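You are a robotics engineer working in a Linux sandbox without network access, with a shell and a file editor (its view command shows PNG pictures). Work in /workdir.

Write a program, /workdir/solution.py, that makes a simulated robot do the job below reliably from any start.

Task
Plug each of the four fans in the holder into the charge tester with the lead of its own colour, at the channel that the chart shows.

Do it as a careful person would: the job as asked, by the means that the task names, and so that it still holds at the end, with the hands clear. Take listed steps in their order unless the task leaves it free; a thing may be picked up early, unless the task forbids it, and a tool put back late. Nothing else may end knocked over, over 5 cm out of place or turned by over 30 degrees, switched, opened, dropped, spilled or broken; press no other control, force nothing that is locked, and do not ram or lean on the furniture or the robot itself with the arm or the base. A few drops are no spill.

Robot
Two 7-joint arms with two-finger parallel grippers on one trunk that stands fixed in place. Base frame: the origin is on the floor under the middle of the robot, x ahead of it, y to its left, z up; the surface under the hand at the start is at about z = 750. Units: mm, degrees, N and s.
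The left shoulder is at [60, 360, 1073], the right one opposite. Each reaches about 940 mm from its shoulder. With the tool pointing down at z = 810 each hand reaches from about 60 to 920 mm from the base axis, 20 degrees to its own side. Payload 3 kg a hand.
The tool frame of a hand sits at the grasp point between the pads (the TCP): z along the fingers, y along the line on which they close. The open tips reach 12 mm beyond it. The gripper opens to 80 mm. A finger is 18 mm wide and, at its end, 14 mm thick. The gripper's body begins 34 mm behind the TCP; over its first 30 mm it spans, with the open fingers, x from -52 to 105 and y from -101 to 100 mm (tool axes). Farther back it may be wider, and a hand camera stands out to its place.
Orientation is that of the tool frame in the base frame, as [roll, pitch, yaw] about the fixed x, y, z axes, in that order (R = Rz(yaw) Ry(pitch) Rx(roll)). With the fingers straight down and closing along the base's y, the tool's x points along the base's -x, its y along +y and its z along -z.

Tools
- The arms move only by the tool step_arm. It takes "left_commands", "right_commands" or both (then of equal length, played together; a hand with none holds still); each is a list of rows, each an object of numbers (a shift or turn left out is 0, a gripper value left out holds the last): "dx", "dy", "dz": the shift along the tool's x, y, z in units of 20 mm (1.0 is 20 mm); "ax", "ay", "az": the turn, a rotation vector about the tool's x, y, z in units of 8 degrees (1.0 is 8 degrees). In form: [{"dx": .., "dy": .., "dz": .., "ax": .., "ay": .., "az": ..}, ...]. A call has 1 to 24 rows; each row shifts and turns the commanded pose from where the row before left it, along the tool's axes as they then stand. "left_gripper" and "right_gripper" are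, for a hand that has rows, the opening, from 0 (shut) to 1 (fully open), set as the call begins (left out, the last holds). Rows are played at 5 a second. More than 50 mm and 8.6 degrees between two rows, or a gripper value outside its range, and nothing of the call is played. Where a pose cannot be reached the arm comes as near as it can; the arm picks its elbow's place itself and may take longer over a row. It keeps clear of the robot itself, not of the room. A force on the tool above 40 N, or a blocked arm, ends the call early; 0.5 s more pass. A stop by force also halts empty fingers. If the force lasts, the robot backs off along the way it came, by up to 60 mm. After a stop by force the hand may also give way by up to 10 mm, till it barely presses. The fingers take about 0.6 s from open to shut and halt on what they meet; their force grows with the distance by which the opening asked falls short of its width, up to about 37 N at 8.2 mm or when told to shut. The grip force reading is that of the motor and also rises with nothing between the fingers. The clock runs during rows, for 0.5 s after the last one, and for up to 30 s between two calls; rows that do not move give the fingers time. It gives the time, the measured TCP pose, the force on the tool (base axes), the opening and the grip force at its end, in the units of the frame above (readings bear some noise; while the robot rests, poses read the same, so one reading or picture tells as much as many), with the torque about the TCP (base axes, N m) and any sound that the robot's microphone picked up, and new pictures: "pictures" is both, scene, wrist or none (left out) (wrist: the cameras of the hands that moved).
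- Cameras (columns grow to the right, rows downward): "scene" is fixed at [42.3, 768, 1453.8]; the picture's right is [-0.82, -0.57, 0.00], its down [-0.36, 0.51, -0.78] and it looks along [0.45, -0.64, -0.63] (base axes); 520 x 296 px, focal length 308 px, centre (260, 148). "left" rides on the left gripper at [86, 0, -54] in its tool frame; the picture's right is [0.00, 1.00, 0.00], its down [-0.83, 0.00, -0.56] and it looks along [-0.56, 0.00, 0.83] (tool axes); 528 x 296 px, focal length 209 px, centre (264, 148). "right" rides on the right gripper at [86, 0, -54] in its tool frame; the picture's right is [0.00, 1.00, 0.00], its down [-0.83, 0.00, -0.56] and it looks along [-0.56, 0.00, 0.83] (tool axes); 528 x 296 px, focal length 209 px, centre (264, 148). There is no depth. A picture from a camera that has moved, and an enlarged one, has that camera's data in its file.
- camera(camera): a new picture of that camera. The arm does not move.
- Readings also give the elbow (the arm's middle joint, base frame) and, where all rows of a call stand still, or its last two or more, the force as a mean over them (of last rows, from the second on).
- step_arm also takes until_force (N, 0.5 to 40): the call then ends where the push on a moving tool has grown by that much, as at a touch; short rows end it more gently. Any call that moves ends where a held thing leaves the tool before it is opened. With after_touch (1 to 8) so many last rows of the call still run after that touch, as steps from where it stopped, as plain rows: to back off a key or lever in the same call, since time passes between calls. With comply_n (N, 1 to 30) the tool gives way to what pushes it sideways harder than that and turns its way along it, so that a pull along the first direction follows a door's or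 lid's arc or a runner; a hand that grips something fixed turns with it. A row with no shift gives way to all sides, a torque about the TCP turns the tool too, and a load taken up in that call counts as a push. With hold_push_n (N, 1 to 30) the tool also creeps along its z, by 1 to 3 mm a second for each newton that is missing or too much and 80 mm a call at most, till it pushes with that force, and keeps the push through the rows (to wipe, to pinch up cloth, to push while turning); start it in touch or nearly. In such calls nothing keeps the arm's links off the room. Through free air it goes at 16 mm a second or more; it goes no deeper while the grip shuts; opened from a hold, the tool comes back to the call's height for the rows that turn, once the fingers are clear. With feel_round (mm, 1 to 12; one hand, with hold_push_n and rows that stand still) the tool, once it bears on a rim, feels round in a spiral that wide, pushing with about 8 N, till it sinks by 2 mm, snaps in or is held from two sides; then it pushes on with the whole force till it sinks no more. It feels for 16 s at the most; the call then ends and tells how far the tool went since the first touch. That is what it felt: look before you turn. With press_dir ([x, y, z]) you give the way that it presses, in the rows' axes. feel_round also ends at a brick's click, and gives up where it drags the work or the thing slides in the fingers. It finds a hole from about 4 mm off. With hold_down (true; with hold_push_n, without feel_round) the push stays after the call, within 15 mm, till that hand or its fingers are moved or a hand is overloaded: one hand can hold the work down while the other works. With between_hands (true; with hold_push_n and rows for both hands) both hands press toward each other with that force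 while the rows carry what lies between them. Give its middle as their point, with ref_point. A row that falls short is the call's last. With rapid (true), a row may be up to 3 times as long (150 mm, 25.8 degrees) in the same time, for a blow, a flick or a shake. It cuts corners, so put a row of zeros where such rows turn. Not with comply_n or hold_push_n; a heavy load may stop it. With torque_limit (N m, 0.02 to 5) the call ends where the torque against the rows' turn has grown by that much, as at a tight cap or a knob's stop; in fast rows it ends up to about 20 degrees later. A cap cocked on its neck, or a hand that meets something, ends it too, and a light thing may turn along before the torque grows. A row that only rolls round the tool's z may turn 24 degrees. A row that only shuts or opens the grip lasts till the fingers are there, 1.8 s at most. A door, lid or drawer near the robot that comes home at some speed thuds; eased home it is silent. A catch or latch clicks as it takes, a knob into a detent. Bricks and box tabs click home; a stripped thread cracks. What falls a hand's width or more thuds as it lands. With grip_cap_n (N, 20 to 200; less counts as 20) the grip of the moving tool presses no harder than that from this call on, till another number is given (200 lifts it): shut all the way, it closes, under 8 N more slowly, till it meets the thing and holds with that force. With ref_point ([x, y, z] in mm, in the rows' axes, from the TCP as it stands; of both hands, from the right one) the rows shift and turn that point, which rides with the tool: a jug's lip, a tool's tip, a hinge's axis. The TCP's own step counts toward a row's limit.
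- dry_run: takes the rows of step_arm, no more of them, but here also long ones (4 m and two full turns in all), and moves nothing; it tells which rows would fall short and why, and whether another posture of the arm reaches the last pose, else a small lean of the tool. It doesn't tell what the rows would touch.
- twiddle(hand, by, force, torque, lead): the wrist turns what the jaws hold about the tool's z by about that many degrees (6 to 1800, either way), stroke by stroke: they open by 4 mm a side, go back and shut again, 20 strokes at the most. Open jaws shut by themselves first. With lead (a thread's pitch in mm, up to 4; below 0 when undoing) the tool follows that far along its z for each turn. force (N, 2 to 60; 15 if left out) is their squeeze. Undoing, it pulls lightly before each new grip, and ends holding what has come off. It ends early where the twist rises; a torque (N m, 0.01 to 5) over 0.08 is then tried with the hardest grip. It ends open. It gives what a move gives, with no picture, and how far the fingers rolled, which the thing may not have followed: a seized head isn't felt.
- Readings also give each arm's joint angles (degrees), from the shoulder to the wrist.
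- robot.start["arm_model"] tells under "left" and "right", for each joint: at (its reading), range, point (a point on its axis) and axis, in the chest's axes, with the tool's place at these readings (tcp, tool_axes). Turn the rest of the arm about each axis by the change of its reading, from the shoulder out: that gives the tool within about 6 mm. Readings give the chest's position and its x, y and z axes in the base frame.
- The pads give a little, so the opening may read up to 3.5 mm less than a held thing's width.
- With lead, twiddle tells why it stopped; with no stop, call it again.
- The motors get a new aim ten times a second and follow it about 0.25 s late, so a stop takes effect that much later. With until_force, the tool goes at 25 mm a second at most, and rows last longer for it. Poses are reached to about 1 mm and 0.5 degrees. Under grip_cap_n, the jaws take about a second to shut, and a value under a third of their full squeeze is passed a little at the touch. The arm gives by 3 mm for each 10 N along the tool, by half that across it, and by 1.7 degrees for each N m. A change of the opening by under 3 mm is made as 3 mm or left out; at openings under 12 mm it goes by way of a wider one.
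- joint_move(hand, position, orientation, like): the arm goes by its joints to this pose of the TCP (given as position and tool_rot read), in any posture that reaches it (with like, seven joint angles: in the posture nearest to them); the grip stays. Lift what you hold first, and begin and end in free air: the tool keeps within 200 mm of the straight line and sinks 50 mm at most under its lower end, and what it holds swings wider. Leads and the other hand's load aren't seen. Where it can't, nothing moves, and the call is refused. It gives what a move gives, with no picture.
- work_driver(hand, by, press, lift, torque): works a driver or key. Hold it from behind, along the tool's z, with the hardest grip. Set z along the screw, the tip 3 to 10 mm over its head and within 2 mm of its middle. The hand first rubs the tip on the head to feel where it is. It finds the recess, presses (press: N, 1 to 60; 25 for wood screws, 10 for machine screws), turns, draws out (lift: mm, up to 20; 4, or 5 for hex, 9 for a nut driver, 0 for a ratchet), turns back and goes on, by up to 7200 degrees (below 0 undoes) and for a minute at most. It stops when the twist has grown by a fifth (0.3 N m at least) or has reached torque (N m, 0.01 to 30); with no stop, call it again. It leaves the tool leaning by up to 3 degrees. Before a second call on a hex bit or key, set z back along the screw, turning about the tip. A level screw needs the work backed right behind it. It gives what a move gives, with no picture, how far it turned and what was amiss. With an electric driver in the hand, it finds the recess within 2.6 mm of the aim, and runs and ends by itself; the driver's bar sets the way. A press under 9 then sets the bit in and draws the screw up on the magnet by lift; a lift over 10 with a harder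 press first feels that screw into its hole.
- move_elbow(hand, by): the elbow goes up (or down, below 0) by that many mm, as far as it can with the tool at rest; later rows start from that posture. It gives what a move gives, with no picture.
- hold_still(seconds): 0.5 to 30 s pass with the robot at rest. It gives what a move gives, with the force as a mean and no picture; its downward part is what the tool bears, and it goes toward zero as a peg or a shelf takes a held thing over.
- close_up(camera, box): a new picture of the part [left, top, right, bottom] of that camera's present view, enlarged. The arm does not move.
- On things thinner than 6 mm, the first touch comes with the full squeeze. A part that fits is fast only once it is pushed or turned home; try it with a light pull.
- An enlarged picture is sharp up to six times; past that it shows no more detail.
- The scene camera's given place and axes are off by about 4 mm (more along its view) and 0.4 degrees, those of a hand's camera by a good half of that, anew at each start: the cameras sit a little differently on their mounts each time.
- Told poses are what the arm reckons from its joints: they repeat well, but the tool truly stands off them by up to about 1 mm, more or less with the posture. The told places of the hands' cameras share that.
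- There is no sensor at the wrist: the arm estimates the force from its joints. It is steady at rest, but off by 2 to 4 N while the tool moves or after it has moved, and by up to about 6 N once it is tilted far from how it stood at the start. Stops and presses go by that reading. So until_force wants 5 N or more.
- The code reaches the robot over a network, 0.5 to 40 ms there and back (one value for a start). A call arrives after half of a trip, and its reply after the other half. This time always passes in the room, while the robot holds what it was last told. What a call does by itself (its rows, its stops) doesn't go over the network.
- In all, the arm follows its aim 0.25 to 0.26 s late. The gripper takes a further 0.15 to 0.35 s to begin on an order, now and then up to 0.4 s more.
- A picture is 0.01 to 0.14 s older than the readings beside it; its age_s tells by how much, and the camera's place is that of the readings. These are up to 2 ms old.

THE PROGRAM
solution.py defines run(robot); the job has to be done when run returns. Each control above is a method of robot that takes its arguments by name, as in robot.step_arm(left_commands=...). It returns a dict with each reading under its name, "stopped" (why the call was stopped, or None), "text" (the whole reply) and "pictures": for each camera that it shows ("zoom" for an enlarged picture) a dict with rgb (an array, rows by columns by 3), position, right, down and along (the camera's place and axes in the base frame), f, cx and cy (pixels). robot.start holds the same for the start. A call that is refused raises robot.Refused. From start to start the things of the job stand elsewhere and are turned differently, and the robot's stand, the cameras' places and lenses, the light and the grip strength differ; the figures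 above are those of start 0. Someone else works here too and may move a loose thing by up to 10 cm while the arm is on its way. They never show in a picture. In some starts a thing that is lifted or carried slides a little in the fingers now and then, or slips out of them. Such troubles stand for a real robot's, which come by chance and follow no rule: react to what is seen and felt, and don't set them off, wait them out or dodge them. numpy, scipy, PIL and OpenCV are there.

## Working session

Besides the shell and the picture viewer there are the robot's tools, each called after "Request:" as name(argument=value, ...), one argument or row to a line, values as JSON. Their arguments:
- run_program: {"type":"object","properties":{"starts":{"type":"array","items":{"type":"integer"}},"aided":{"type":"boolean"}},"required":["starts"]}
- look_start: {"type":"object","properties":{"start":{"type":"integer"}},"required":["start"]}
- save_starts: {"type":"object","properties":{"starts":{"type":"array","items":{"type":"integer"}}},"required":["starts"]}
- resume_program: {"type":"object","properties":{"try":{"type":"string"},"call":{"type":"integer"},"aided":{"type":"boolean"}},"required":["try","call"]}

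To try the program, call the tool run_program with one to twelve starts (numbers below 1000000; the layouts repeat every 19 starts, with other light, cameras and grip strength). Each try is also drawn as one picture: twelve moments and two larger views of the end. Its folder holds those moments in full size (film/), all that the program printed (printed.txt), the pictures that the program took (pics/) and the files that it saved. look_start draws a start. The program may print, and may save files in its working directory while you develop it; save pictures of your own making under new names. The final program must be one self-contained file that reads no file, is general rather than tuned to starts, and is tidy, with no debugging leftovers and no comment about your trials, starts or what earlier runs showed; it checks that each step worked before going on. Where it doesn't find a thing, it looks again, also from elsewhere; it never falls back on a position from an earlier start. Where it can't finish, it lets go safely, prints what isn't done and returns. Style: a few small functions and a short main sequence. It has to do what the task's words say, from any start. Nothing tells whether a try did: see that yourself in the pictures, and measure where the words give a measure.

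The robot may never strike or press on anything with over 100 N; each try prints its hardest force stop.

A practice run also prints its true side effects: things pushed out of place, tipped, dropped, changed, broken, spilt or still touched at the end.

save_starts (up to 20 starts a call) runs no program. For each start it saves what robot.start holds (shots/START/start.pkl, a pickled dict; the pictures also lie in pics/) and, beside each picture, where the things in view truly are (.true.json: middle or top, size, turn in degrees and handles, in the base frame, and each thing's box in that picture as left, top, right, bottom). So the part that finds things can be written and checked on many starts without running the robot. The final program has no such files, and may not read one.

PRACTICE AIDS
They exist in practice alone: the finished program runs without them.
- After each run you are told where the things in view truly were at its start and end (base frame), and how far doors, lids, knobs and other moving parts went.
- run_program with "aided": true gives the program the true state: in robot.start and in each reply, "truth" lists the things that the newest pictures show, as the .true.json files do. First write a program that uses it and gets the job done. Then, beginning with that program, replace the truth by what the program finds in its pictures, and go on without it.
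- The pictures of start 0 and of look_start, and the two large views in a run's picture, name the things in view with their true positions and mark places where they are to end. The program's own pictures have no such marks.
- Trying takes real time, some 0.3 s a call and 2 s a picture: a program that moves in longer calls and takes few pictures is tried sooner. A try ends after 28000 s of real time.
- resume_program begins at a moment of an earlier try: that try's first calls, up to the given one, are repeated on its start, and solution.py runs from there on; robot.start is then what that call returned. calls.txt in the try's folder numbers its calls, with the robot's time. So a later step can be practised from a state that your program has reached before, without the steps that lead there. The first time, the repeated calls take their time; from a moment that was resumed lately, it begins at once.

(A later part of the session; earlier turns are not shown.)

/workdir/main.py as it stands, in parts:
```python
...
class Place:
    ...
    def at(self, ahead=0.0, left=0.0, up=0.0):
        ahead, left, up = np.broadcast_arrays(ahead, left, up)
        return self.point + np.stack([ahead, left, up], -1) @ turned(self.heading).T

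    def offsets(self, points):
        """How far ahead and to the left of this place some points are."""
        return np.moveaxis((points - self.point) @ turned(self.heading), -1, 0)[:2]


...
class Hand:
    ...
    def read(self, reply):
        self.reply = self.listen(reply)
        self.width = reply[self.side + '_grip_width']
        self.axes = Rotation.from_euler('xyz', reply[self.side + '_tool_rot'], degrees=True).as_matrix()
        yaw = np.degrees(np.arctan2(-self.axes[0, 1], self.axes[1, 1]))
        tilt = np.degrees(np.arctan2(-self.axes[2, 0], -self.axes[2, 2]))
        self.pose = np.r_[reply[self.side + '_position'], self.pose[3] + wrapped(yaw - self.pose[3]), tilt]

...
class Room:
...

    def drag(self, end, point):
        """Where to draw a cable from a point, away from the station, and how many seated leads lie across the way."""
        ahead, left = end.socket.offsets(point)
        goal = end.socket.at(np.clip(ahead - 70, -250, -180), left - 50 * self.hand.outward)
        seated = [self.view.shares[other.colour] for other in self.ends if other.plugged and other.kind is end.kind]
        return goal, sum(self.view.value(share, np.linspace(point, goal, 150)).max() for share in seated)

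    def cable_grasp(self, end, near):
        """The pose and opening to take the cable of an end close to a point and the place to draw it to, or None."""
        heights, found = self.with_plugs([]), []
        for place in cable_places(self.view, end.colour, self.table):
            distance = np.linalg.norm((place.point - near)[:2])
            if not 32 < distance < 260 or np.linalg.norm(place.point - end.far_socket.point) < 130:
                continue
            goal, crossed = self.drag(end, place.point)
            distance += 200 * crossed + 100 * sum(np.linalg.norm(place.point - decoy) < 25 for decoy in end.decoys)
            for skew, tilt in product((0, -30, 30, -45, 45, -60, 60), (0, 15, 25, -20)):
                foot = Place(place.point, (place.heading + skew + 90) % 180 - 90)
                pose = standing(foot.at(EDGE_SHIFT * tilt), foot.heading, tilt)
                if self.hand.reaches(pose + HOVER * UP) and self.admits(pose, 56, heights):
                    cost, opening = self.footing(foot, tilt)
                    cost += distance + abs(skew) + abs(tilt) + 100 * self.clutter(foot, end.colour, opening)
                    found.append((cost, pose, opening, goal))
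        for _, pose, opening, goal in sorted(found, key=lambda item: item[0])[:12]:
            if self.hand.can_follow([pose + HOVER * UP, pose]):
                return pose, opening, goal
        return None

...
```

```bash
cd /workdir && grep -v "   pic\|   dry\|touch_down\|socket\|already" runs/051_start3026/log.txt | sed 's/ q \[[^]]*\]//; s/np.int64//' | cut -c1-190 | head -120
```

```text
[1 t=856]    . s l 7 [ 480.3  480.  1100. ] [ 180.    0. -180.] w 0.0 F [-0.1 -0.7 -0.5] {'left_gripper': 0.0}  
[2 t=856] mount left [87.01, 0.25, -52.77]
[3 t=859]    . s r 7 [ 379.1 -233.2  779.1] [-180.    6.   87.] w 0.0 F [1.4 0.  2.9] {'right_gripper': 0.0}  
[4 t=859] mount right [86.06, 2.41, -53.14]
[4 t=859] > plug_in (right, wide, (small white, wide white, small pink, wide pink, small purple, wide purple, small black, wide black)) 
[5 t=861]    . s r 5 [ 378.7 -233.1  869.1] [180.   6.  87.] w 0.0 F [ 0.2 -0.4  1.4]   
[6 t=863]    . j r 0 [ 429.7 -200.1 1001.3] [-180.  -28. -180.] w 0.0 F [-0.4  1.3  1.1] {'hand': 'right', 'position': [430.0, -200.0, 1001.5], 'orientation': [180.0, -28.0, 180.0], 'like': 
[7 t=864]    . s r 3 [ 430.1 -200.1 1001.8] [ 180.  -28. -180.] w 0.0 F [0.6 1.4 0.3] {'right_gripper': 0.0}  
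[9 t=864]   find wide pink at [ 365. -230.  754.] h -109 err [0.1 0.6] 0.0 z [750.0, 768.0] tilt 90
[10 t=864] > pick (right, wide pink, P([ 365. -230.  754.] -109), Grasp(pinch=False, turn=0, tilt=6)) 
[11 t=870]    . s r 17 [ 365.9 -226.9  823. ] [-180.    6.   71.] w 24.2 F [-0.4  0.2  1.8] {'right_gripper': 0.3}  
[12 t=870]   fit 0.81 at [ 364.  -230.5  754.5] h -113 err [ 0.9 -0.2] -4.0 z [750.0, 768.0] tilt 90
[13 t=872]    . s r 3 [ 365.1 -227.5  798.1] [-180.    6.   67.] w 24.2 F [-0.5  1.2  2.4]   
[14 t=874]    . s r 9 [ 365.4 -227.2  773.8] [-180.    6.   67.] w 24.2 F [0.7 0.1 1.5] {'until_force': 10}  
[15 t=875]    . s r 3 [ 365.3 -227.   773.2] [180.   6.  67.] w 24.2 F [ 0.4 -0.1  0.3]   
[16 t=877]    . s r 7 [ 365.1 -227.5  773.2] [180.   6.  67.] w 14.0 F [0.6 0.2 0.9] {'right_gripper': 0.18125}  
[17 t=880]    . s r 7 [ 365.1 -227.5  773.2] [180.   6.  67.] w 24.2 F [0.5 0.  0.9] {'right_gripper': 0.3}  
[18 t=881]    . s r 4 [ 365.1 -227.7  767.3] [-180.    6.   67.] w 24.2 F [0.3 0.8 0.8] {'until_force': 10}  
[19 t=882]    . s r 3 [ 365.4 -227.3  768. ] [-180.    6.   67.] w 24.2 F [-0.5  0.3  2.3]   
[20 t=884]    . s r 7 [ 365.5 -227.3  768. ] [-180.    6.   67.] w 14.0 F [-0.1 -0.8  0.4] {'right_gripper': 0.18125}  
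[21 t=888]    . s r 16 [ 365.2 -227.6  762.8] [-180.    6.   67.] w 14.0 F [0.1 0.8 1.4] {'until_force': 18} stopped in row 14 (right hand): the force on the tool changed by as much as was a
[22 t=890]    . s r 7 [ 365.2 -227.6  762.8] [-180.    6.   67.] w 8.6 F [1.3 1.2 1.9] {'right_gripper': 0.0}  
[22 t=890] < pick P([ 364.  -230.5  754.5] -113)
[22 t=890] > set_down (right, wide pink, P([ 344. -220.  754.] -96), Grasp(pinch=False, turn=0, tilt=6)) 
[23 t=891]    . s r 5 [ 365.5 -227.3  802.3] [-180.    6.   67.] w 8.6 F [-1.5  1.1  0.9]   
[24 t=893]    . s r 5 [ 344.4 -216.9  802.6] [180.   6.  84.] w 8.6 F [1.2 0.8 2.3]   
[25 t=894]    . s r 3 [ 344.3 -216.9  798.1] [-180.    6.   84.] w 8.6 F [ 1.1 -0.2  2.3]   
[26 t=896]    . s r 8 [ 344.4 -216.7  773.2] [180.   6.  84.] w 8.6 F [1.6 0.4 1.1] {'until_force': 10}  
[27 t=900]    . s r 18 [ 344.5 -215.9  763.1] [180.   6.  84.] w 8.6 F [0.6 0.5 1.4] {'until_force': 5} stopped in row 16 (right hand): the force on the tool changed by as much as was asked;
[28 t=901]    . s r 3 [ 343.9 -216.6  763.9] [180.   6.  84.] w 8.6 F [1.1 0.5 2.3]   
[28 t=901] < set_down True
[29 t=903]    . s r 7 [ 343.9 -216.6  763.9] [180.   6.  84.] w 42.5 F [0.9 0.2 2.4] {'right_gripper': 0.525}  
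[30 t=905]    . s r 6 [ 328.  -214.8  770.2] [-180.    6.   84.] w 42.5 F [0.3 1.1 1.2] {'until_force': 10}  
[31 t=909]    . s r 16 [ 316.7 -214.5  778.6] [180.   6.  84.] w 42.5 F [0.3 0.1 0.5] {'until_force': 10}  
[32 t=910]    . s r 5 [ 316.2 -214.1  870.4] [-180.    6.   84.] w 42.5 F [0.7 0.3 1.3]   
[33 t=913]    . j r 0 [ 429.5 -200.2 1001.6] [ 180.  -28. -180.] w 42.5 F [1.5 0.  0.9] {'hand': 'right', 'position': [430.0, -200.0, 1001.5], 'orientation': [180.0, -28.0, 180.0], 'like': [
[34 t=915]    . s r 3 [ 430.6 -200.1 1001.6] [180. -28. 180.] w 0.0 F [-0.3 -0.5  1.1] {'right_gripper': 0.0}  
[35 t=916]    . s r 3 [ 429.8 -199.5 1001.5] [-180.  -28. -180.] w 0.0 F [0.5 0.  0.6]   
[37 t=916]   find wide pink at [ 338. -213.  754.] h -127 err [-0.5 -0.2] 2.0 z [750.0, 768.0] tilt 90
[38 t=916] > pick (right, wide pink, P([ 338. -213.  754.] -127), Grasp(pinch=False, turn=0, tilt=6)) 
[39 t=921]    . s r 19 [ 339.5 -211.   822.9] [-180.    6.   53.] w 24.2 F [ 0.5 -0.1  2.8] {'right_gripper': 0.3}  
[40 t=921]   fit 0.75 at [ 337.5 -214.5  754.5] h -135 err [1.  0.4] -6.0 z [750.0, 768.0] tilt 90
[41 t=923]    . s r 3 [ 339.  -212.   797.7] [-180.    6.   45.] w 24.2 F [0.9 0.2 1.7]   
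[42 t=925]    . s r 9 [ 340.5 -212.6  772.9] [180.   6.  45.] w 24.2 F [0.9 1.3 1.4] {'until_force': 10}  
[43 t=926]    . s r 3 [ 339.4 -212.2  773.2] [180.   6.  45.] w 24.2 F [0.8 0.1 2.1]   
[44 t=928]    . s r 7 [ 339.5 -212.2  773.7] [180.   6.  45.] w 14.0 F [ 0.  -0.1  2.1] {'right_gripper': 0.18125}  
[45 t=931]    . s r 7 [ 339.5 -212.2  773.7] [180.   6.  45.] w 24.2 F [0.  0.  2.1] {'right_gripper': 0.3}  
[46 t=932]    . s r 4 [ 339.4 -212.2  767.7] [180.   6.  45.] w 24.2 F [-0.9  0.6  1.6] {'until_force': 10}  
[47 t=934]    . s r 7 [ 339.4 -212.2  767.7] [-180.    6.   45.] w 14.0 F [-1.2  0.7  1.3] {'right_gripper': 0.18125}  
[48 t=938]    . s r 16 [ 339.4 -212.4  763.1] [180.   6.  45.] w 14.0 F [-0.5 -0.1  2.1] {'until_force': 18} stopped in row 13 (right hand): the force on the tool changed by as much as was a
[49 t=940]    . s r 7 [ 339.4 -212.4  763.1] [180.   6.  45.] w 8.6 F [0.4 0.3 0.6] {'right_gripper': 0.0}  
[49 t=940] < pick P([ 337.5 -214.5  754.5] -135)
[49 t=940] > set_down (right, wide pink, P([ 352. -236.  754.] -93), Grasp(pinch=False, turn=0, tilt=6)) 
[50 t=942]    . s r 5 [ 339.6 -212.2  802.3] [180.   6.  45.] w 8.6 F [0.5 0.1 1.4]   
[51 t=944]    . s r 8 [ 352.2 -232.8  802.7] [-180.    6.   87.] w 8.6 F [0.6 1.8 1.1]   
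[52 t=945]    . s r 3 [ 352.2 -233.1  797.2] [-180.    6.   87.] w 8.6 F [1.  0.7 0.4]   
[53 t=947]    . s r 7 [ 352.3 -232.6  774. ] [-180.    6.   87.] w 8.6 F [-0.4 -1.   2.7] {'until_force': 10}  
[54 t=948]    . s r 3 [ 352.1 -232.8  772.8] [-180.    6.   87.] w 8.6 F [-0.5 -0.2  1.5]   
[55 t=951]    . s r 17 [ 352.5 -232.   763.2] [-180.    6.   87.] w 8.6 F [0.4 0.2 2.4] {'until_force': 5} stopped in row 15 (right hand): the force on the tool changed by as much as was ask
[56 t=952]    . s r 3 [ 352.  -232.8  764.1] [-180.    6.   87.] w 8.6 F [ 0.5  0.9 -0.1]   
[56 t=952] < set_down True
[57 t=955]    . s r 7 [ 352.  -232.8  764.1] [-180.    6.   87.] w 42.5 F [0.4 1.1 0.2] {'right_gripper': 0.525}  
[58 t=956]    . s r 6 [ 368.3 -233.5  770.5] [-180.    6.   87.] w 42.5 F [0.2 0.  1.5] {'until_force': 10}  
[59 t=960]    . s r 16 [ 379.6 -234.7  778.8] [-180.    6.   87.] w 42.5 F [ 0.9 -0.2  1.9] {'until_force': 10}  
[60 t=962]    . s r 5 [ 379.7 -234.1  869.5] [-180.    6.   87.] w 42.5 F [-0.3  0.8  1.3]   
[61 t=964]    . j r 0 [ 429.9 -200.2 1002.2] [ 180.  -28. -180.] w 42.5 F [ 0.8  1.3 -0.2] {'hand': 'right', 'position': [430.0, -200.0, 1001.5], 'orientation': [180.0, -28.0, 180.0], 'like'
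[62 t=966]    . s r 3 [ 430.1 -200.  1000.4] [180. -28. 180.] w 0.0 F [-0.3  1.8  0.4] {'right_gripper': 0.0}  
[63 t=967]    . s r 3 [ 430.1 -200.  1001.5] [180. -28. 180.] w 0.0 F [-0.5  1.7  0.5]   
[65 t=967]   find wide pink at [ 362. -230.  754.] h -105 err [ 0.4 -0.3] 3.0 z [750.0, 768.0] tilt 90
[66 t=967] > pick (right, wide pink, P([ 362. -230.  754.] -105), Grasp(pinch=False, turn=0, tilt=6)) 
[67 t=972]    . s r 16 [ 362.6 -226.8  822.8] [-180.    6.   75.] w 24.2 F [1.2 0.2 2. ] {'right_gripper': 0.3}  
[68 t=972]   fit 0.78 at [ 361.5 -231.   754.5] h -113 err [ 1.5 -0.5] -5.0 z [750.0, 768.0] tilt 90
[69 t=974]    . s r 3 [ 362.3 -228.   798.4] [180.   6.  67.] w 24.2 F [ 0.1 -1.1  2. ]   
[70 t=976]    . s r 9 [ 363.6 -228.4  772.5] [-180.    6.   67.] w 24.2 F [-0.2 -0.4  2.1] {'until_force': 10}  
[71 t=977]    . s r 3 [ 362.5 -228.   773.6] [-180.    6.   67.] w 24.2 F [0.2 0.9 0.3]   
[72 t=979]    . s r 7 [ 362.5 -228.1  773.6] [-180.    6.   67.] w 14.0 F [0.7 1.5 1.3] {'right_gripper': 0.18125}  
[73 t=982]    . s r 7 [ 362.5 -228.1  773.6] [-180.    6.   67.] w 24.2 F [0.6 1.3 1.2] {'right_gripper': 0.3}  
[74 t=983]    . s r 4 [ 362.7 -227.5  768.7] [180.   6.  67.] w 24.2 F [0.4 0.1 1.7] {'until_force': 10}  
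[75 t=984]    . s r 3 [ 363.6 -227.9  767.3] [180.   6.  67.] w 24.2 F [1.  0.6 1.4]   
[76 t=986]    . s r 7 [ 363.6 -227.9  767.3] [180.   6.  67.] w 14.0 F [1.3 0.7 1.4] {'right_gripper': 0.18125}  
[77 t=990]    . s r 16 [ 361.9 -228.5  763. ] [-180.    6.   67.] w 14.0 F [0.5 0.2 1.6] {'until_force': 18} stopped in row 15 (right hand): the force on the tool changed by as much as was a
[78 t=992]    . s r 7 [ 361.9 -228.5  762.9] [-180.    6.   67.] w 8.6 F [-0.2  0.5  2.5] {'right_gripper': 0.0}  
[78 t=992] < pick P([ 361.5 -231.   754.5] -113)
[78 t=992] > set_down (right, wide pink, P([ 344. -220.  754.] -96), Grasp(pinch=False, turn=0, tilt=6)) 
[79 t=994]    . s r 5 [ 361.3 -229.1  802.7] [-180.    6.   67.] w 8.6 F [ 0.3 -0.4  1.7]   
[80 t=995]    . s r 5 [ 345.3 -216.6  803.1] [-180.    6.   84.] w 8.6 F [-0.4  0.7  1.6]   
[81 t=996]    . s r 3 [ 343.9 -216.7  798.1] [-180.    6.   84.] w 8.6 F [0.6 0.5 0.7]   
[82 t=998]    . s r 8 [ 345.1 -216.8  772.7] [-180.    6.   84.] w 8.6 F [-1.   0.6  1.8] {'until_force': 10}  
[83 t=1000]    . s r 3 [ 343.9 -216.9  772.7] [180.   6.  84.] w 8.6 F [-0.1 -0.6 -0.1]   
[84 t=1003]    . s r 17 [ 343.7 -216.9  762.8] [180.   6.  84.] w 8.6 F [1.  0.2 1.9] {'until_force': 5} stopped in row 15 (right hand): the force on the tool changed by as much as was asked
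[85 t=1004]    . s r 3 [ 343.8 -216.9  764. ] [180.   6.  84.] w 8.6 F [1.1 0.2 1.6]   
[85 t=1004] < set_down True
[85 t=1004] > roll_over (right, wide, -1) 
[86 t=1006]    . s r 7 [ 343.9 -217.   764. ] [180.   6.  84.] w 24.6 F [1.2 0.2 1.8] {'right_gripper': 0.3}  
[87 t=1008]    . s r 3 [ 343.8 -216.8  784.5] [180.   6.  84.] w 24.6 F [ 0.1 -1.3  0.3]   
[88 t=1009]    . s r 3 [ 354.8 -217.9  783.6] [180.   6.  84.] w 0.0 F [1.  0.4 1.9] {'right_gripper': 0.0}  
[89 t=1010]    . s r 3 [ 354.9 -217.9  783.6] [-180.    6.   84.] w 0.0 F [ 0.1 -0.5  1.9]   
[90 t=1014]    . s r 20 [ 347.4 -217.3  780.6] [-180.    6.   84.] w 0.0 F [1.3 2.6 6.7] {'hold_push_n': 6}  
[91 t=1019]    . s r 20 [ 331.7 -215.3  771.8] [-180.    6.   84.] w 0.0 F [1.6 0.6 4.7] {'hold_push_n': 6}  
[92 t=1021]    . s r 6 [ 331.4 -215.1  771.6] [180.   6.  84.] w 39.8 F [-0.8  0.3  5.4] {'hold_push_n': 6, 'right_gripper': 0.5}  
[92 t=1021] < roll_over None
[93 t=1022]    . s r 5 [ 331.5 -215.1  868.4] [-180.    6.   84.] w 40.2 F [ 0.1 -0.2  0.6]   
[94 t=1025]    . j r 0 [ 430.  -200.3 1001.3] [180. -28. 180.] w 40.2 F [0.7 1.3 0.1] {'hand': 'right', 'position': [430.0, -200.0, 1001.5], 'orientation': [180.0, -28.0, 180.0], 'like': [-7
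[95 t=1026]    . s r 3 [ 430.6 -199.5 1001.7] [180. -28. 180.] w 0.0 F [0.7 0.4 1.5] {'right_gripper': 0.0}  
[96 t=1027]    . s r 3 [ 429.3 -200.3 1001.7] [ 180.  -28. -180.] w 0.0 F [0.  1.3 1.1]   
[98 t=1027]   find wide pink at [ 350. -220.  754.] h -128 err [-0.5 -0. ] -1.0 z [750.0, 766.0] tilt 90
[99 t=1027] > pick (right, wide pink, P([ 350. -220.  754.] -128), Grasp(pinch=False, turn=0, tilt=6)) 
[100 t=1032]    . s r 19 [ 352.4 -217.8  822.7] [-180.    6.   52.] w 24.2 F [0.2 0.7 0.9] {'right_gripper': 0.3}  
[101 t=1032]   fit 0.77 at [ 346.  -224.5  754.5] h -126 err [ 5.5 -0.5] 1.0 z [750.0, 766.0] tilt 90
[102 t=1034]    . s r 3 [ 347.  -221.9  798. ] [180.   6.  54.] w 24.2 F [1.3 0.2 1.8]   
[103 t=1037]    . s r 9 [ 348.2 -222.1  773.5] [-180.    6.   54.] w 24.2 F [-0.5  1.5  0. ] {'until_force': 10}  
[104 t=1039]    . s r 7 [ 348.2 -222.1  773.5] [-180.    6.   54.] w 14.0 F [-0.3  1.2  0.1] {'right_gripper': 0.18125}  
[105 t=1041]    . s r 7 [ 348.2 -222.1  773.5] [-180.    6.   54.] w 24.2 F [-0.4  1.4  0.1] {'right_gripper': 0.3}  
[106 t=1042]    . s r 4 [ 348.1 -221.9  768. ] [-180.    6.   54.] w 24.2 F [0.8 0.  1.7] {'until_force': 10}  
[107 t=1045]    . s r 7 [ 348.1 -222.   768. ] [-180.    6.   54.] w 17.2 F [ 0.4 -0.2  2.1] {'right_gripper': 0.18125}  
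[108 t=1048]    . s r 16 [ 347.9 -221.3  763.1] [180.   6.  54.] w 17.6 F [ 0.2 -0.8  0.5] {'until_force': 18} stopped in row 13 (right hand): the force on the tool changed by as much as was
[109 t=1050]    . s r 7 [ 347.8 -221.3  763. ] [-180.    6.   54.] w 16.8 F [ 0.1 -0.9  0.7] {'right_gripper': 0.0}  
[109 t=1050] < pick P([ 346.  -224.5  754.5] -126)
[109 t=1050] > set_down (right, wide pink, P([ 336. -204.  754.] -97), Grasp(pinch=False, turn=0, tilt=6)) 
[110 t=1052]    . s r 5 [ 348.5 -221.8  802.7] [180.   6.  54.] w 16.8 F [0.8 1.7 1. ]   
```

```bash
cd /workdir && grep -v "   pic\|   dry\|touch_down\|socket\|already" runs/051_start3026/log.txt | sed 's/ q \[[^]]*\]//; s/np.int64//' | tail -n +121 | grep "find\|fit\|< pick\|> set\|roll\|insert\|INHAND\|tug\|gripper': 0.0}\|0.18125" | cut -c1-170 | head -40; grep -h "" runs/050_start3026/calls.txt | sed -n 1,3p
```

```text
[120 t=1070]    . s r 3 [ 430.2 -200.4 1001.6] [-180.  -28.  180.] w 0.0 F [1.1 0.5 0.6] {'right_gripper': 0.0}  
[123 t=1071]   find wide pink at [ 338. -200.  754.] h -128 err [-0.5 -0. ] -1.0 z [750.0, 766.0] tilt 90
[126 t=1076]   fit 0.76 at [ 334.5 -204.   754.5] h -128 err [ 4.8 -0.4] -1.0 z [750.0, 766.0] tilt 90
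[130 t=1084]    . s r 7 [ 336.5 -200.9  773. ] [-180.    6.   52.] w 14.0 F [-0.2  0.5  2.6] {'right_gripper': 0.18125}  
[134 t=1091]    . s r 7 [ 336.2 -201.8  768.1] [-180.    6.   52.] w 17.2 F [-0.3  0.   3. ] {'right_gripper': 0.18125}  
[136 t=1096]    . s r 7 [ 335.9 -201.6  763. ] [-180.    6.   52.] w 16.0 F [-0.6 -0.5  1.3] {'right_gripper': 0.0}  
[136 t=1096] < pick P([ 334.5 -204.   754.5] -128)
[136 t=1096] > insert (right, wide pink, P([ 334.5 -204.   754.5] -128), Grasp(pinch=False, turn=0, tilt=6)) 
[140 t=1103] INHAND rel [ 3.3 -0.1 -6.8] yaw -90.0 tilt 91 h 12.0 hand tilt 6 w 15.6
[146 t=1118] < insert True
[153 t=1134]    . s r 7 [ 491.1 -123.1  807.6] [-180.    6. -180.] w 15.2 F [-0.1  0.7  2. ] {'right_gripper': 0.0}  
[160 t=1148]    . s r 7 [ 490.6 -230.6  806.2] [-180.    6.  180.] w 15.2 F [ 0.4 -0.1  3. ] {'right_gripper': 0.0}  
[167 t=1162]    . s r 7 [490.8 -69.5 807.4] [-180.    6. -180.] w 14.8 F [-0.2  2.7  2.2] {'right_gripper': 0.0}  
[174 t=1175]    . s r 7 [ 490.8 -177.   807.8] [-180.    6.  180.] w 14.8 F [0.7 0.  1.1] {'right_gripper': 0.0}  
[184 t=1198]    . s l 7 [494.8 289.8 806.6] [ 180.    0. -180.] w 10.9 F [0.5 1.  0.1] {'left_gripper': 0.0}  
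[191 t=1211]    . s l 7 [495.  213.8 806.5] [-180.    0.  180.] w 10.9 F [-1.3 -0.2 -1. ] {'left_gripper': 0.0}  
[198 t=1224]    . s l 7 [494.4 138.3 806.8] [-180.    0. -180.] w 10.9 F [-1.1 -0.6  0.8] {'left_gripper': 0.0}  
[205 t=1238]    . s l 7 [495.   61.9 806.5] [ 180.    0. -180.] w 11.3 F [0.4 0.9 0.7] {'left_gripper': 0.0}  
1 3.0 s step_arm
2 3.0 s close_up
3 6.0 s step_arm
```

View /workdir/tmp/s.png

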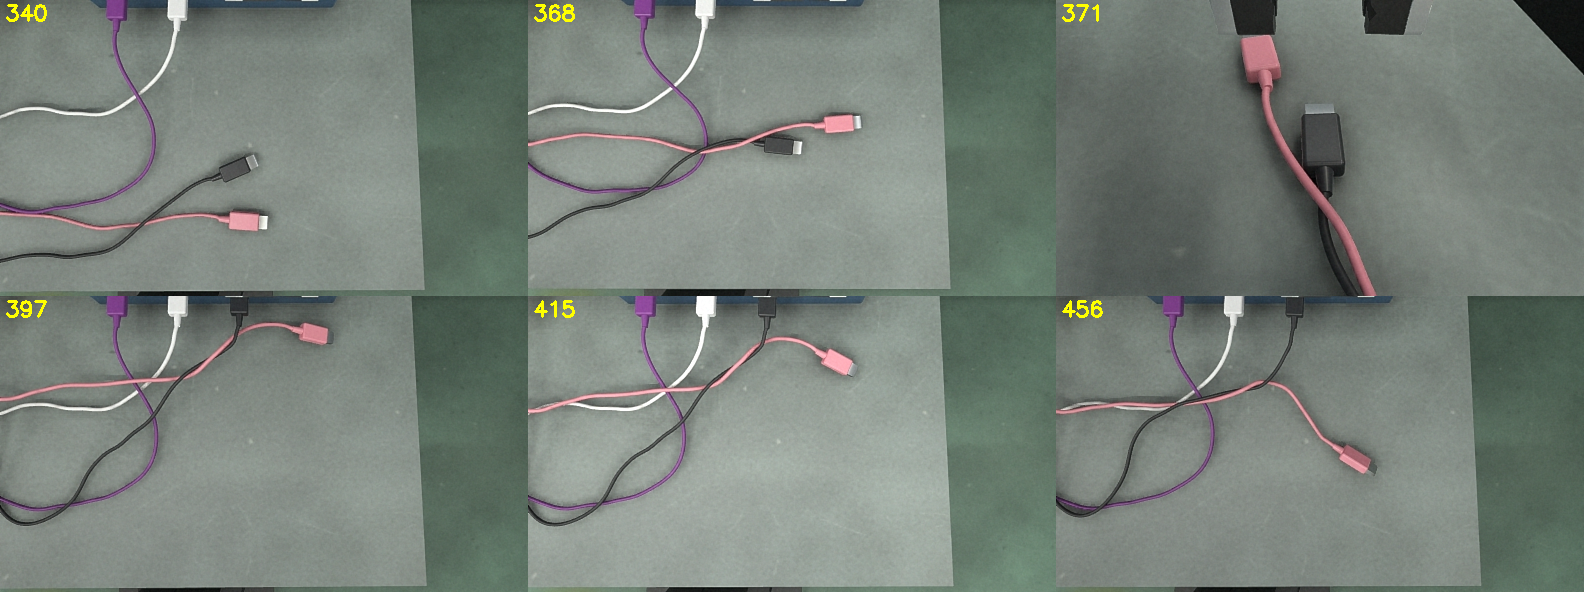

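```bash
cd /workdir && python3 - <<'EOF'
s=open('main.py').read()
def rep(a,b):
    global s
    assert s.count(a)==1,(a,s.count(a)); s=s.replace(a,b)
rep('''    def drag(self, end, point):
        """Where to draw a cable from a point, away from the station, and how many seated leads lie across the way."""
        ahead, left = end.socket.offsets(point)
        goal = end.socket.at(np.clip(ahead - 70, -250, -180), left - 50 * self.hand.outward)
''','''    def drag(self, end, point, plug_point):
        """Where to draw a cable from a point, away from the station but not so far that its plug leaves the table,
        and how many seated leads lie across the way."""
        ahead, left = end.socket.offsets(point)
        ahead = max(np.clip(ahead - 70, -250, -180), ahead - 215 - end.socket.offsets(plug_point)[0])
        goal = end.socket.at(ahead, left - 50 * self.hand.outward)
''')
rep("self.drag(end, place.point)","self.drag(end, place.point, near)")
open('main.py','w').write(s)
EOF
awk 'length > 120 {print FILENAME": "FNR}' main.py; cp main.py main_v12.py; cp main.py solution.py; python3 -c "import solution"
```

```text
(no output)
```

Request:
run_program(
  starts=[3032,3033,3034,3035,3036,3037,3038,3039,3040,3050],
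  aided=false,
)

```text
start 3032: the program ran to its end; ended at 900 s after 449 calls; force stops 1, the hardest at 40 N; side effects: none; picture: runs/052_start3032/film.png
truly, at the start (base frame, mm): white lead middle [524.0, 8.0, 753.0]; wide white plug middle [547.0, -259.0, 754.0], turned -175.0 degrees; pink lead middle [403.0, 27.0, 752.0]; wide pink plug middle [399.0, -241.0, 754.0], turned 179.0 degrees; purple lead middle [564.0, 122.0, 752.0]; small purple plug middle [565.0, 386.0, 754.0], turned 0.0 degrees; wide purple plug middle [562.0, -146.0, 754.0], turned 180.0 degrees; black lead middle [499.0, 106.0, 752.0]; small black plug middle [528.0, 367.0, 754.0], turned -3.0 degrees; wide black plug middle [470.0, -159.0, 754.0], turned 174.0 degrees; pink test fan middle [698.0, 264.0, 804.0], turned -180.0 degrees; white test fan middle [698.0, 340.0, 804.0], turned -180.0 degrees; purple test fan middle [698.0, 188.0, 804.0], turned -180.0 degrees; black test fan middle [698.0, 112.0, 804.0], turned -180.0 degrees; red tape gun middle [559.0, 574.0, 779.0], turned 10.0 degrees; wiring chart middle [911.0, 56.0, 883.0], turned -92.0 degrees
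truly, at the end (base frame, mm): white lead middle [522.0, 132.0, 770.0]; small white plug middle [602.0, 340.0, 796.0], turned -90.0 degrees; wide white plug middle [601.0, -73.0, 797.0], turned -90.0 degrees; pink lead middle [528.0, 43.0, 777.0]; small pink plug middle [602.0, 263.0, 796.0], turned -89.0 degrees; wide pink plug middle [601.0, -181.0, 797.0], turned -91.0 degrees; purple lead middle [498.0, 97.0, 770.0]; small purple plug middle [602.0, 188.0, 796.0], turned -90.0 degrees; wide purple plug middle [601.0, -19.0, 797.0], turned -90.0 degrees; black lead middle [495.0, 25.0, 769.0]; small black plug middle [602.0, 111.0, 796.0], turned -90.0 degrees; wide black plug middle [600.0, -127.0, 797.0], turned -90.0 degrees; red tape gun middle [559.0, 574.0, 779.0], turned 10.0 degrees; white test fan middle [698.0, 340.0, 804.0], turned -180.0 degrees; pink test fan middle [698.0, 264.0, 804.0], turned -180.0 degrees

start 3033: the program ran to its end; ended at 822 s after 437 calls; force stops 0; side effects: none; picture: runs/052_start3033/film.png
truly, at the start (base frame, mm): white lead middle [469.0, 156.0, 752.0]; wide white plug middle [427.0, -105.0, 754.0], turned 176.0 degrees; pink lead middle [366.0, 33.0, 752.0]; wide pink plug middle [409.0, -230.0, 754.0], turned -171.0 degrees; purple lead middle [448.0, 28.0, 752.0]; wide purple plug middle [469.0, -238.0, 754.0], turned -176.0 degrees; black lead middle [403.0, 139.0, 752.0]; wide black plug middle [348.0, -120.0, 754.0], turned 160.0 degrees; white test fan middle [598.0, 340.0, 804.0], turned -180.0 degrees; pink test fan middle [598.0, 264.0, 804.0], turned -180.0 degrees; purple test fan middle [598.0, 188.0, 804.0], turned -180.0 degrees; black test fan middle [598.0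, 112.0, 804.0], turned -180.0 degrees; wiring chart middle [810.0, 21.0, 883.0], turned -91.0 degrees; red tape gun middle [459.0, 574.0, 779.0], turned 10.0 degrees
truly, at the end (base frame, mm): white lead middle [424.0, 131.0, 767.0]; small white plug middle [502.0, 341.0, 796.0], turned -90.0 degrees; wide white plug middle [501.0, -73.0, 797.0], turned -90.0 degrees; pink lead middle [433.0, 44.0, 778.0]; small pink plug middle [501.0, 264.0, 796.0], turned -89.0 degrees; wide pink plug middle [501.0, -181.0, 797.0], turned -90.0 degrees; purple lead middle [422.0, 20.0, 769.0]; small purple plug middle [502.0, 187.0, 796.0], turned -90.0 degrees; wide purple plug middle [501.0, -19.0, 797.0], turned -90.0 degrees; black lead middle [373.0, -3.0, 769.0]; small black plug middle [502.0, 112.0, 796.0], turned -90.0 degrees; wide black plug middle [501.0, -127.0, 797.0], turned -90.0 degrees; red tape gun middle [459.0, 574.0, 779.0], turned 10.0 degrees; white test fan middle [598.0, 340.0, 804.0], turned 180.0 degrees; pink test fan middle [598.0, 264.0, 804.0], turned -180.0 degrees; shipping label middle [680.0, 720.0, 825.0], turned -90.0 degrees

start 3034: the program ran to its end; ended at 777 s after 399 calls; force stops 1, the hardest at 40 N; side effects: none; picture: runs/052_start3034/film.png
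truly, at the start (base frame, mm): white lead middle [461.0, 52.0, 752.0]; wide white plug middle [455.0, -214.0, 754.0], turned 179.0 degrees; pink lead middle [359.0, -36.0, 752.0]; small pink plug middle [370.0, 228.0, 754.0], turned -2.0 degrees; wide pink plug middle [348.0, -303.0, 754.0], turned 178.0 degrees; purple lead middle [517.0, 68.0, 753.0]; small purple plug middle [531.0, 330.0, 754.0], turned -4.0 degrees; wide purple plug middle [482.0, -195.0, 755.0], turned 164.0 degrees; black lead middle [468.0, -14.0, 752.0]; small black plug middle [425.0, 241.0, 754.0], turned -1.0 degrees; wide black plug middle [532.0, -269.0, 754.0], turned -169.0 degrees; pink test fan middle [648.0, 214.0, 804.0], turned -180.0 degrees; purple test fan middle [648.0, 138.0, 804.0], turned -180.0 degrees; white test fan middle [648.0, 290.0, 804.0], turned -180.0 degrees; black test fan middle [648.0, 62.0, 804.0], turned -180.0 degrees; wiring chart middle [869.0, 10.0, 883.0], turned -90.0 degrees
truly, at the end (base frame, mm): white lead middle [474.0, 79.0, 767.0]; small white plug middle [552.0, 290.0, 796.0], turned -90.0 degrees; wide white plug middle [551.0, -123.0, 797.0], turned -90.0 degrees; pink lead middle [485.0, -7.0, 783.0]; small pink plug middle [552.0, 214.0, 796.0], turned -90.0 degrees; wide pink plug middle [551.0, -231.0, 797.0], turned -90.0 degrees; purple lead middle [418.0, 36.0, 771.0]; small purple plug middle [552.0, 138.0, 796.0], turned -90.0 degrees; wide purple plug middle [550.0, -69.0, 797.0], turned -90.0 degrees; black lead middle [443.0, -31.0, 765.0]; small black plug middle [552.0, 62.0, 796.0], turned -90.0 degrees; wide black plug middle [551.0, -177.0, 797.0], turned -90.0 degrees; red tape gun middle [509.0, 524.0, 779.0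], turned 10.0 degrees; white test fan middle [648.0, 290.0, 804.0], turned -180.0 degrees; shipping label middle [730.0, 670.0, 825.0], turned -90.0 degrees; pink test fan middle [648.0, 214.0, 804.0], turned -180.0 degrees

start 3035: the program ran to its end; ended at 962 s after 517 calls; force stops 3, the hardest at 40 N; side effects: none; picture: runs/052_start3035/film.png
truly, at the start (base frame, mm): white lead middle [431.0, 223.0, 752.0]; small white plug middle [448.0, 487.0, 754.0], turned -14.0 degrees; wide white plug middle [417.0, -44.0, 754.0], turned 176.0 degrees; pink lead middle [291.0, 108.0, 752.0]; wide pink plug middle [279.0, -160.0, 754.0], turned 178.0 degrees; purple lead middle [464.0, 161.0, 752.0]; small purple plug middle [456.0, 422.0, 754.0], turned 5.0 degrees; wide purple plug middle [466.0, -106.0, 754.0], turned -179.0 degrees; black lead middle [417.0, 261.0, 753.0]; small black plug middle [485.0, 514.0, 754.0], turned -13.0 degrees; wide black plug middle [364.0, 0.0, 754.0], turned 166.0 degrees; white test fan middle [598.0, 440.0, 804.0], turned -180.0 degrees; pink test fan middle [598.0, 364.0, 804.0], turned -180.0 degrees; wiring chart middle [819.0, 160.0, 883.0], turned -90.0 degrees; purple test fan middle [598.0, 288.0, 804.0], turned -180.0 degrees; black test fan middle [598.0, 212.0, 804.0], turned -180.0 degrees
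truly, at the end (base frame, mm): white lead middle [426.0, 230.0, 767.0]; small white plug middle [502.0, 441.0, 796.0], turned -90.0 degrees; wide white plug middle [501.0, 27.0, 797.0], turned -90.0 degrees; pink lead middle [432.0, 143.0, 786.0]; small pink plug middle [502.0, 363.0, 796.0], turned -90.0 degrees; wide pink plug middle [500.0, -81.0, 797.0], turned -90.0 degrees; purple lead middle [377.0, 157.0, 766.0]; small purple plug middle [502.0, 288.0, 796.0], turned -90.0 degrees; wide purple plug middle [501.0, 81.0, 797.0], turned -90.0 degrees; black lead middle [441.0, 136.0, 769.0]; small black plug middle [502.0, 212.0, 797.0], turned -90.0 degrees; wide black plug middle [501.0, -27.0, 797.0], turned 90.0 degrees; white test fan middle [598.0, 440.0, 804.0], turned 180.0 degrees; pink test fan middle [598.0, 364.0, 804.0], turned -180.0 degrees; red tape gun middle [459.0, 674.0, 779.0], turned 10.0 degrees; purple test fan middle [598.0, 288.0, 804.0], turned 180.0 degrees

start 3036: the program ran to its end; ended at 766 s after 414 calls; force stops 4, the hardest at 40 N; side effects: none; picture: runs/052_start3036/film.png
truly, at the start (base frame, mm): white lead middle [411.0, 132.0, 752.0]; wide white plug middle [415.0, -135.0, 754.0], turned -179.0 degrees; pink lead middle [296.0, 111.0, 752.0]; wide pink plug middle [269.0, -155.0, 754.0], turned 174.0 degrees; purple lead middle [472.0, 23.0, 752.0]; small purple plug middle [459.0, 286.0, 754.0], turned 3.0 degrees; wide purple plug middle [486.0, -245.0, 754.0], turned -177.0 degrees; black lead middle [354.0, 54.0, 752.0]; wide black plug middle [320.0, -212.0, 754.0], turned 173.0 degrees; pink test fan middle [598.0, 264.0, 804.0], turned -180.0 degrees; purple test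 fan middle [598.0, 188.0, 804.0], turned -180.0 degrees; white test fan middle [598.0, 340.0, 804.0], turned -180.0 degrees; black test fan middle [598.0, 112.0, 804.0], turned -180.0 degrees; wiring chart middle [814.0, 84.0, 883.0], turned -89.0 degrees; red tape gun middle [459.0, 574.0, 779.0], turned 10.0 degrees
truly, at the end (base frame, mm): white lead middle [421.0, 133.0, 768.0]; small white plug middle [502.0, 340.0, 796.0], turned -90.0 degrees; wide white plug middle [501.0, -73.0, 797.0], turned -90.0 degrees; pink lead middle [430.0, 42.0, 784.0]; small pink plug middle [502.0, 264.0, 796.0], turned -90.0 degrees; wide pink plug middle [501.0, -181.0, 797.0], turned -90.0 degrees; purple lead middle [375.0, 61.0, 766.0]; small purple plug middle [502.0, 187.0, 796.0], turned -90.0 degrees; wide purple plug middle [500.0, -19.0, 797.0], turned -90.0 degrees; black lead middle [399.0, -15.0, 773.0]; small black plug middle [502.0, 112.0, 796.0], turned -90.0 degrees; wide black plug middle [501.0, -127.0, 797.0], turned -90.0 degrees; red tape gun middle [459.0, 574.0, 779.0], turned 10.0 degrees; white test fan middle [598.0, 340.0, 804.0], turned -180.0 degrees; pink test fan middle [598.0, 264.0, 804.0], turned -180.0 degrees; shipping label middle [680.0, 720.0, 825.0], turned -90.0 degrees

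start 3037: the program ran to its end; ended at 848 s after 438 calls; force stops 2, the hardest at 40 N; side effects: none; picture: runs/052_start3037/film.png
truly, at the start (base frame, mm): white lead middle [402.0, -31.0, 753.0]; small white plug middle [442.0, 229.0, 754.0], turned -18.0 degrees; wide white plug middle [368.0, -296.0, 754.0], turned 174.0 degrees; pink lead middle [310.0, 50.0, 752.0]; small pink plug middle [333.0, 313.0, 754.0], turned -5.0 degrees; wide pink plug middle [287.0, -217.0, 754.0], turned 175.0 degrees; purple lead middle [423.0, 31.0, 754.0]; small purple plug middle [418.0, 291.0, 756.0], turned -12.0 degrees; wide purple plug middle [433.0, -233.0, 754.0], turned -179.0 degrees; black lead middle [400.0, 80.0, 752.0]; small black plug middle [427.0, 340.0, 754.0], turned -3.0 degrees; wide black plug middle [359.0, -182.0, 754.0], turned 165.0 degrees; purple test fan middle [598.0, 138.0, 804.0], turned -180.0 degrees; pink test fan middle [598.0, 214.0, 804.0], turned -180.0 degrees; black test fan middle [598.0, 62.0, 804.0], turned -180.0 degrees; wiring chart middle [818.0, -66.0, 883.0], turned -91.0 degrees
truly, at the end (base frame, mm): white lead middle [421.0, 83.0, 767.0]; small white plug middle [502.0, 290.0, 796.0], turned -90.0 degrees; wide white plug middle [501.0, -123.0, 797.0], turned -90.0 degrees; pink lead middle [437.0, -7.0, 781.0]; small pink plug middle [502.0, 214.0, 796.0], turned -90.0 degrees; wide pink plug middle [501.0, -231.0, 797.0], turned -90.0 degrees; purple lead middle [370.0, 36.0, 769.0]; small purple plug middle [502.0, 138.0, 796.0], turned -90.0 degrees; wide purple plug middle [501.0, -69.0, 797.0], turned -90.0 degrees; black lead middle [440.0, -3.0, 769.0]; small black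 plug middle [502.0, 62.0, 796.0], turned -90.0 degrees; wide black plug middle [501.0, -177.0, 796.0], turned -90.0 degrees; red tape gun middle [459.0, 524.0, 779.0], turned 10.0 degrees; white test fan middle [598.0, 290.0, 804.0], turned -180.0 degrees; pink test fan middle [598.0, 214.0, 804.0], turned -180.0 degrees; label feeder middle [706.0, 670.0, 787.0], turned -90.0 degrees

start 3038: the program ran to its end; ended at 820 s after 415 calls; force stops 1, the hardest at 40 N; side effects: none; picture: runs/052_start3038/film.png
truly, at the start (base frame, mm): white lead middle [431.0, 63.0, 752.0]; small white plug middle [440.0, 327.0, 754.0], turned -2.0 degrees; wide white plug middle [422.0, -204.0, 754.0], turned 178.0 degrees; pink lead middle [315.0, 118.0, 752.0]; wide pink plug middle [330.0, -149.0, 754.0], turned -171.0 degrees; purple lead middle [470.0, 149.0, 752.0]; small purple plug middle [463.0, 413.0, 754.0], turned 1.0 degrees; wide purple plug middle [477.0, -119.0, 754.0], turned -179.0 degrees; black lead middle [334.0, 61.0, 752.0]; wide black plug middle [303.0, -204.0, 754.0], turned 174.0 degrees; pink test fan middle [598.0, 314.0, 804.0], turned -180.0 degrees; white test fan middle [598.0, 390.0, 804.0], turned -180.0 degrees; purple test fan middle [598.0, 238.0, 804.0], turned -180.0 degrees; black test fan middle [598.0, 162.0, 804.0], turned -180.0 degrees; wiring chart middle [821.0, 119.0, 883.0], turned -89.0 degrees
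truly, at the end (base frame, mm): white lead middle [421.0, 183.0, 768.0]; small white plug middle [502.0, 390.0, 796.0], turned -90.0 degrees; wide white plug middle [501.0, -23.0, 797.0], turned -90.0 degrees; pink lead middle [430.0, 91.0, 785.0]; small pink plug middle [502.0, 314.0, 796.0], turned -90.0 degrees; wide pink plug middle [500.0, -131.0, 797.0], turned -90.0 degrees; purple lead middle [375.0, 157.0, 766.0]; small purple plug middle [502.0, 238.0, 796.0], turned -90.0 degrees; wide purple plug middle [500.0, 31.0, 797.0], turned -90.0 degrees; black lead middle [406.0, 17.0, 771.0]; small black plug middle [502.0, 162.0, 797.0], turned -90.0 degrees; wide black plug middle [501.0, -77.0, 797.0], turned -90.0 degrees; white test fan middle [598.0, 390.0, 804.0], turned -180.0 degrees; red tape gun middle [459.0, 624.0, 779.0], turned 10.0 degrees; pink test fan middle [598.0, 314.0, 804.0], turned -180.0 degrees; purple test fan middle [598.0, 238.0, 804.0], turned 180.0 degrees

start 3039: the program ran to its end; ended at 797 s after 415 calls; force stops 0; side effects: none; picture: runs/052_start3039/film.png
truly, at the start (base frame, mm): white lead middle [368.0, 3.0, 752.0]; wide white plug middle [410.0, -261.0, 754.0], turned -171.0 degrees; pink lead middle [428.0, 22.0, 753.0]; wide pink plug middle [452.0, -242.0, 754.0], turned -176.0 degrees; purple lead middle [509.0, 92.0, 752.0]; small purple plug middle [526.0, 356.0, 754.0], turned -4.0 degrees; wide purple plug middle [491.0, -175.0, 754.0], turned 176.0 degrees; black lead middle [413.0, 71.0, 752.0]; wide black plug middle [418.0, -192.0, 754.0], turned -179.0 degrees; white test fan middle [648.0, 340.0, 804.0], turned -180.0 degrees; pink test fan middle [648.0, 264.0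, 804.0], turned -180.0 degrees; purple test fan middle [648.0, 188.0, 804.0], turned -180.0 degrees; black test fan middle [648.0, 112.0, 804.0], turned -180.0 degrees; red tape gun middle [509.0, 574.0, 779.0], turned 10.0 degrees
truly, at the end (base frame, mm): white lead middle [474.0, 132.0, 767.0]; small white plug middle [552.0, 340.0, 796.0], turned -90.0 degrees; wide white plug middle [551.0, -73.0, 797.0], turned -90.0 degrees; pink lead middle [481.0, 42.0, 777.0]; small pink plug middle [552.0, 264.0, 796.0], turned -89.0 degrees; wide pink plug middle [551.0, -181.0, 797.0], turned -90.0 degrees; purple lead middle [421.0, 97.0, 769.0]; small purple plug middle [552.0, 187.0, 796.0], turned -90.0 degrees; wide purple plug middle [551.0, -19.0, 797.0], turned -90.0 degrees; black lead middle [447.0, 15.0, 769.0]; small black plug middle [552.0, 112.0, 796.0], turned -90.0 degrees; wide black plug middle [551.0, -127.0, 797.0], turned -90.0 degrees; red tape gun middle [509.0, 574.0, 779.0], turned 10.0 degrees; white test fan middle [648.0, 340.0, 804.0], turned -180.0 degrees; pink test fan middle [648.0, 264.0, 804.0], turned -180.0 degrees; shipping label middle [730.0, 720.0, 825.0], turned -90.0 degrees

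start 3040: the program ran to its end; ended at 886 s after 464 calls; force stops 6, the hardest at 58 N; side effects: none; picture: runs/052_start3040/film.png
truly, at the start (base frame, mm): white lead middle [447.0, 53.0, 753.0]; small white plug middle [405.0, 312.0, 754.0], turned 8.0 degrees; wide white plug middle [495.0, -208.0, 754.0], turned -170.0 degrees; pink lead middle [401.0, 237.0, 753.0]; small pink plug middle [394.0, 496.0, 754.0], turned -2.0 degrees; wide pink plug middle [391.0, -25.0, 755.0], turned 171.0 degrees; purple lead middle [450.0, 110.0, 752.0]; small purple plug middle [459.0, 374.0, 754.0], turned -2.0 degrees; wide purple plug middle [438.0, -157.0, 754.0], turned 178.0 degrees; black lead middle [381.0, 115.0, 752.0]; small black plug middle [373.0, 376.0, 754.0], turned 3.0 degrees; wide black plug middle [384.0, -150.0, 754.0], turned -178.0 degrees; wiring chart middle [813.0, 127.0, 883.0], turned -90.0 degrees; pink test fan middle [598.0, 314.0, 804.0], turned -180.0 degrees; white test fan middle [598.0, 390.0, 804.0], turned -180.0 degrees; purple test fan middle [598.0, 238.0, 804.0], turned -180.0 degrees
truly, at the end (base frame, mm): white lead middle [422.0, 182.0, 768.0]; small white plug middle [502.0, 390.0, 796.0], turned -90.0 degrees; wide white plug middle [501.0, -23.0, 797.0], turned -90.0 degrees; pink lead middle [442.0, 93.0, 773.0]; small pink plug middle [502.0, 314.0, 796.0], turned -90.0 degrees; wide pink plug middle [500.0, -131.0, 797.0], turned -90.0 degrees; purple lead middle [368.0, 132.0, 769.0]; small purple plug middle [502.0, 237.0, 796.0], turned -90.0 degrees; wide purple plug middle [501.0, 31.0, 797.0], turned -90.0 degrees; black lead middle [373.0, 34.0, 770.0]; small black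 plug middle [502.0, 162.0, 796.0], turned -90.0 degrees; wide black plug middle [500.0, -77.0, 797.0], turned -90.0 degrees; white test fan middle [598.0, 390.0, 804.0], turned 180.0 degrees; red tape gun middle [459.0, 624.0, 779.0], turned 10.0 degrees; pink test fan middle [598.0, 314.0, 804.0], turned -180.0 degrees; purple test fan middle [598.0, 238.0, 804.0], turned -180.0 degrees

start 3050: the program ran to its end; ended at 871 s after 456 calls; force stops 1, the hardest at 40 N; side effects: none; picture: runs/052_start3050/film.png
truly, at the start (base frame, mm): white lead middle [444.0, 71.0, 752.0]; wide white plug middle [423.0, -191.0, 754.0], turned 173.0 degrees; pink lead middle [327.0, 4.0, 752.0]; wide pink plug middle [334.0, -263.0, 754.0], turned -178.0 degrees; purple lead middle [446.0, -3.0, 754.0]; wide purple plug middle [445.0, -267.0, 754.0], turned 179.0 degrees; black lead middle [452.0, 56.0, 756.0]; wide black plug middle [484.0, -207.0, 754.0], turned -175.0 degrees; white test fan middle [598.0, 290.0, 804.0], turned -180.0 degrees; pink test fan middle [598.0, 214.0, 804.0], turned -180.0 degrees; purple test fan middle [598.0, 138.0, 804.0], turned -180.0 degrees; black test fan middle [598.0, 62.0, 804.0], turned -180.0 degrees; red tape gun middle [459.0, 524.0, 779.0], turned 10.0 degrees; wiring chart middle [810.0, -23.0, 883.0], turned -91.0 degrees
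truly, at the end (base frame, mm): white lead middle [422.0, 84.0, 768.0]; small white plug middle [502.0, 290.0, 796.0], turned -90.0 degrees; wide white plug middle [501.0, -123.0, 797.0], turned -90.0 degrees; pink lead middle [432.0, -4.0, 778.0]; small pink plug middle [502.0, 214.0, 796.0], turned -89.0 degrees; wide pink plug middle [500.0, -231.0, 797.0], turned -90.0 degrees; purple lead middle [382.0, 17.0, 770.0]; small purple plug middle [502.0, 137.0, 796.0], turned -90.0 degrees; wide purple plug middle [501.0, -69.0, 797.0], turned -90.0 degrees; black lead middle [416.0, 7.0, 770.0]; small black plug middle [502.0, 62.0, 797.0], turned -90.0 degrees; wide black plug middle [501.0, -177.0, 797.0], turned -90.0 degrees; red tape gun middle [459.0, 524.0, 779.0], turned 10.0 degrees; white test fan middle [598.0, 290.0, 804.0], turned -180.0 degrees; shipping label middle [680.0, 670.0, 825.0], turned -90.0 degrees; pink test fan middle [598.0, 214.0, 804.0], turned -180.0 degrees
```

```bash
cd /workdir && ls runs/052_start3040; awk '{$1="";$2="";print}' runs/052_start3040/calls.txt | sort | uniq -c; ls runs/052_start3040/pics | grep png | tr '\n' ' '
```

```text
calls.txt
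film
film.png
pics
printed.txt
solution.py
     16   s camera
     41   s close_up
     14   s dry_run
     24   s joint_move
    369   s step_arm
000_left.png 000_right.png 000_scene.png 002_zoom.png 005_zoom.png 008_right.png 011_zoom.png 014_zoom.png 018_zoom.png 020_zoom.png 023_zoom.png 026_zoom.png 030_left.png 032_zoom.png 036_zoom.png 039_zoom.png 043_zoom.png 046_zoom.png 052_left.png 053_zoom.png 057_zoom.png 086_left.png 087_zoom.png 091_zoom.png 114_left.png 115_zoom.png 119_zoom.png 146_left.png 147_zoom.png 151_zoom.png 176_left.png 177_zoom.png 180_zoom.png 201_left.png 202_zoom.png 206_zoom.png 232_left.png 233_zoom.png 237_zoom.png 263_right.png 264_zoom.png 267_zoom.png 291_right.png 292_zoom.png 295_zoom.png 315_right.png 316_zoom.png 319_zoom.png 338_right.png 339_zoom.png 342_zoom.png 367_right.png 368_zoom.png 371_zoom.png 395_right.png 396_zoom.png 400_zoom.png 423_right.png 424_zoom.png 427_zoom.png 
```

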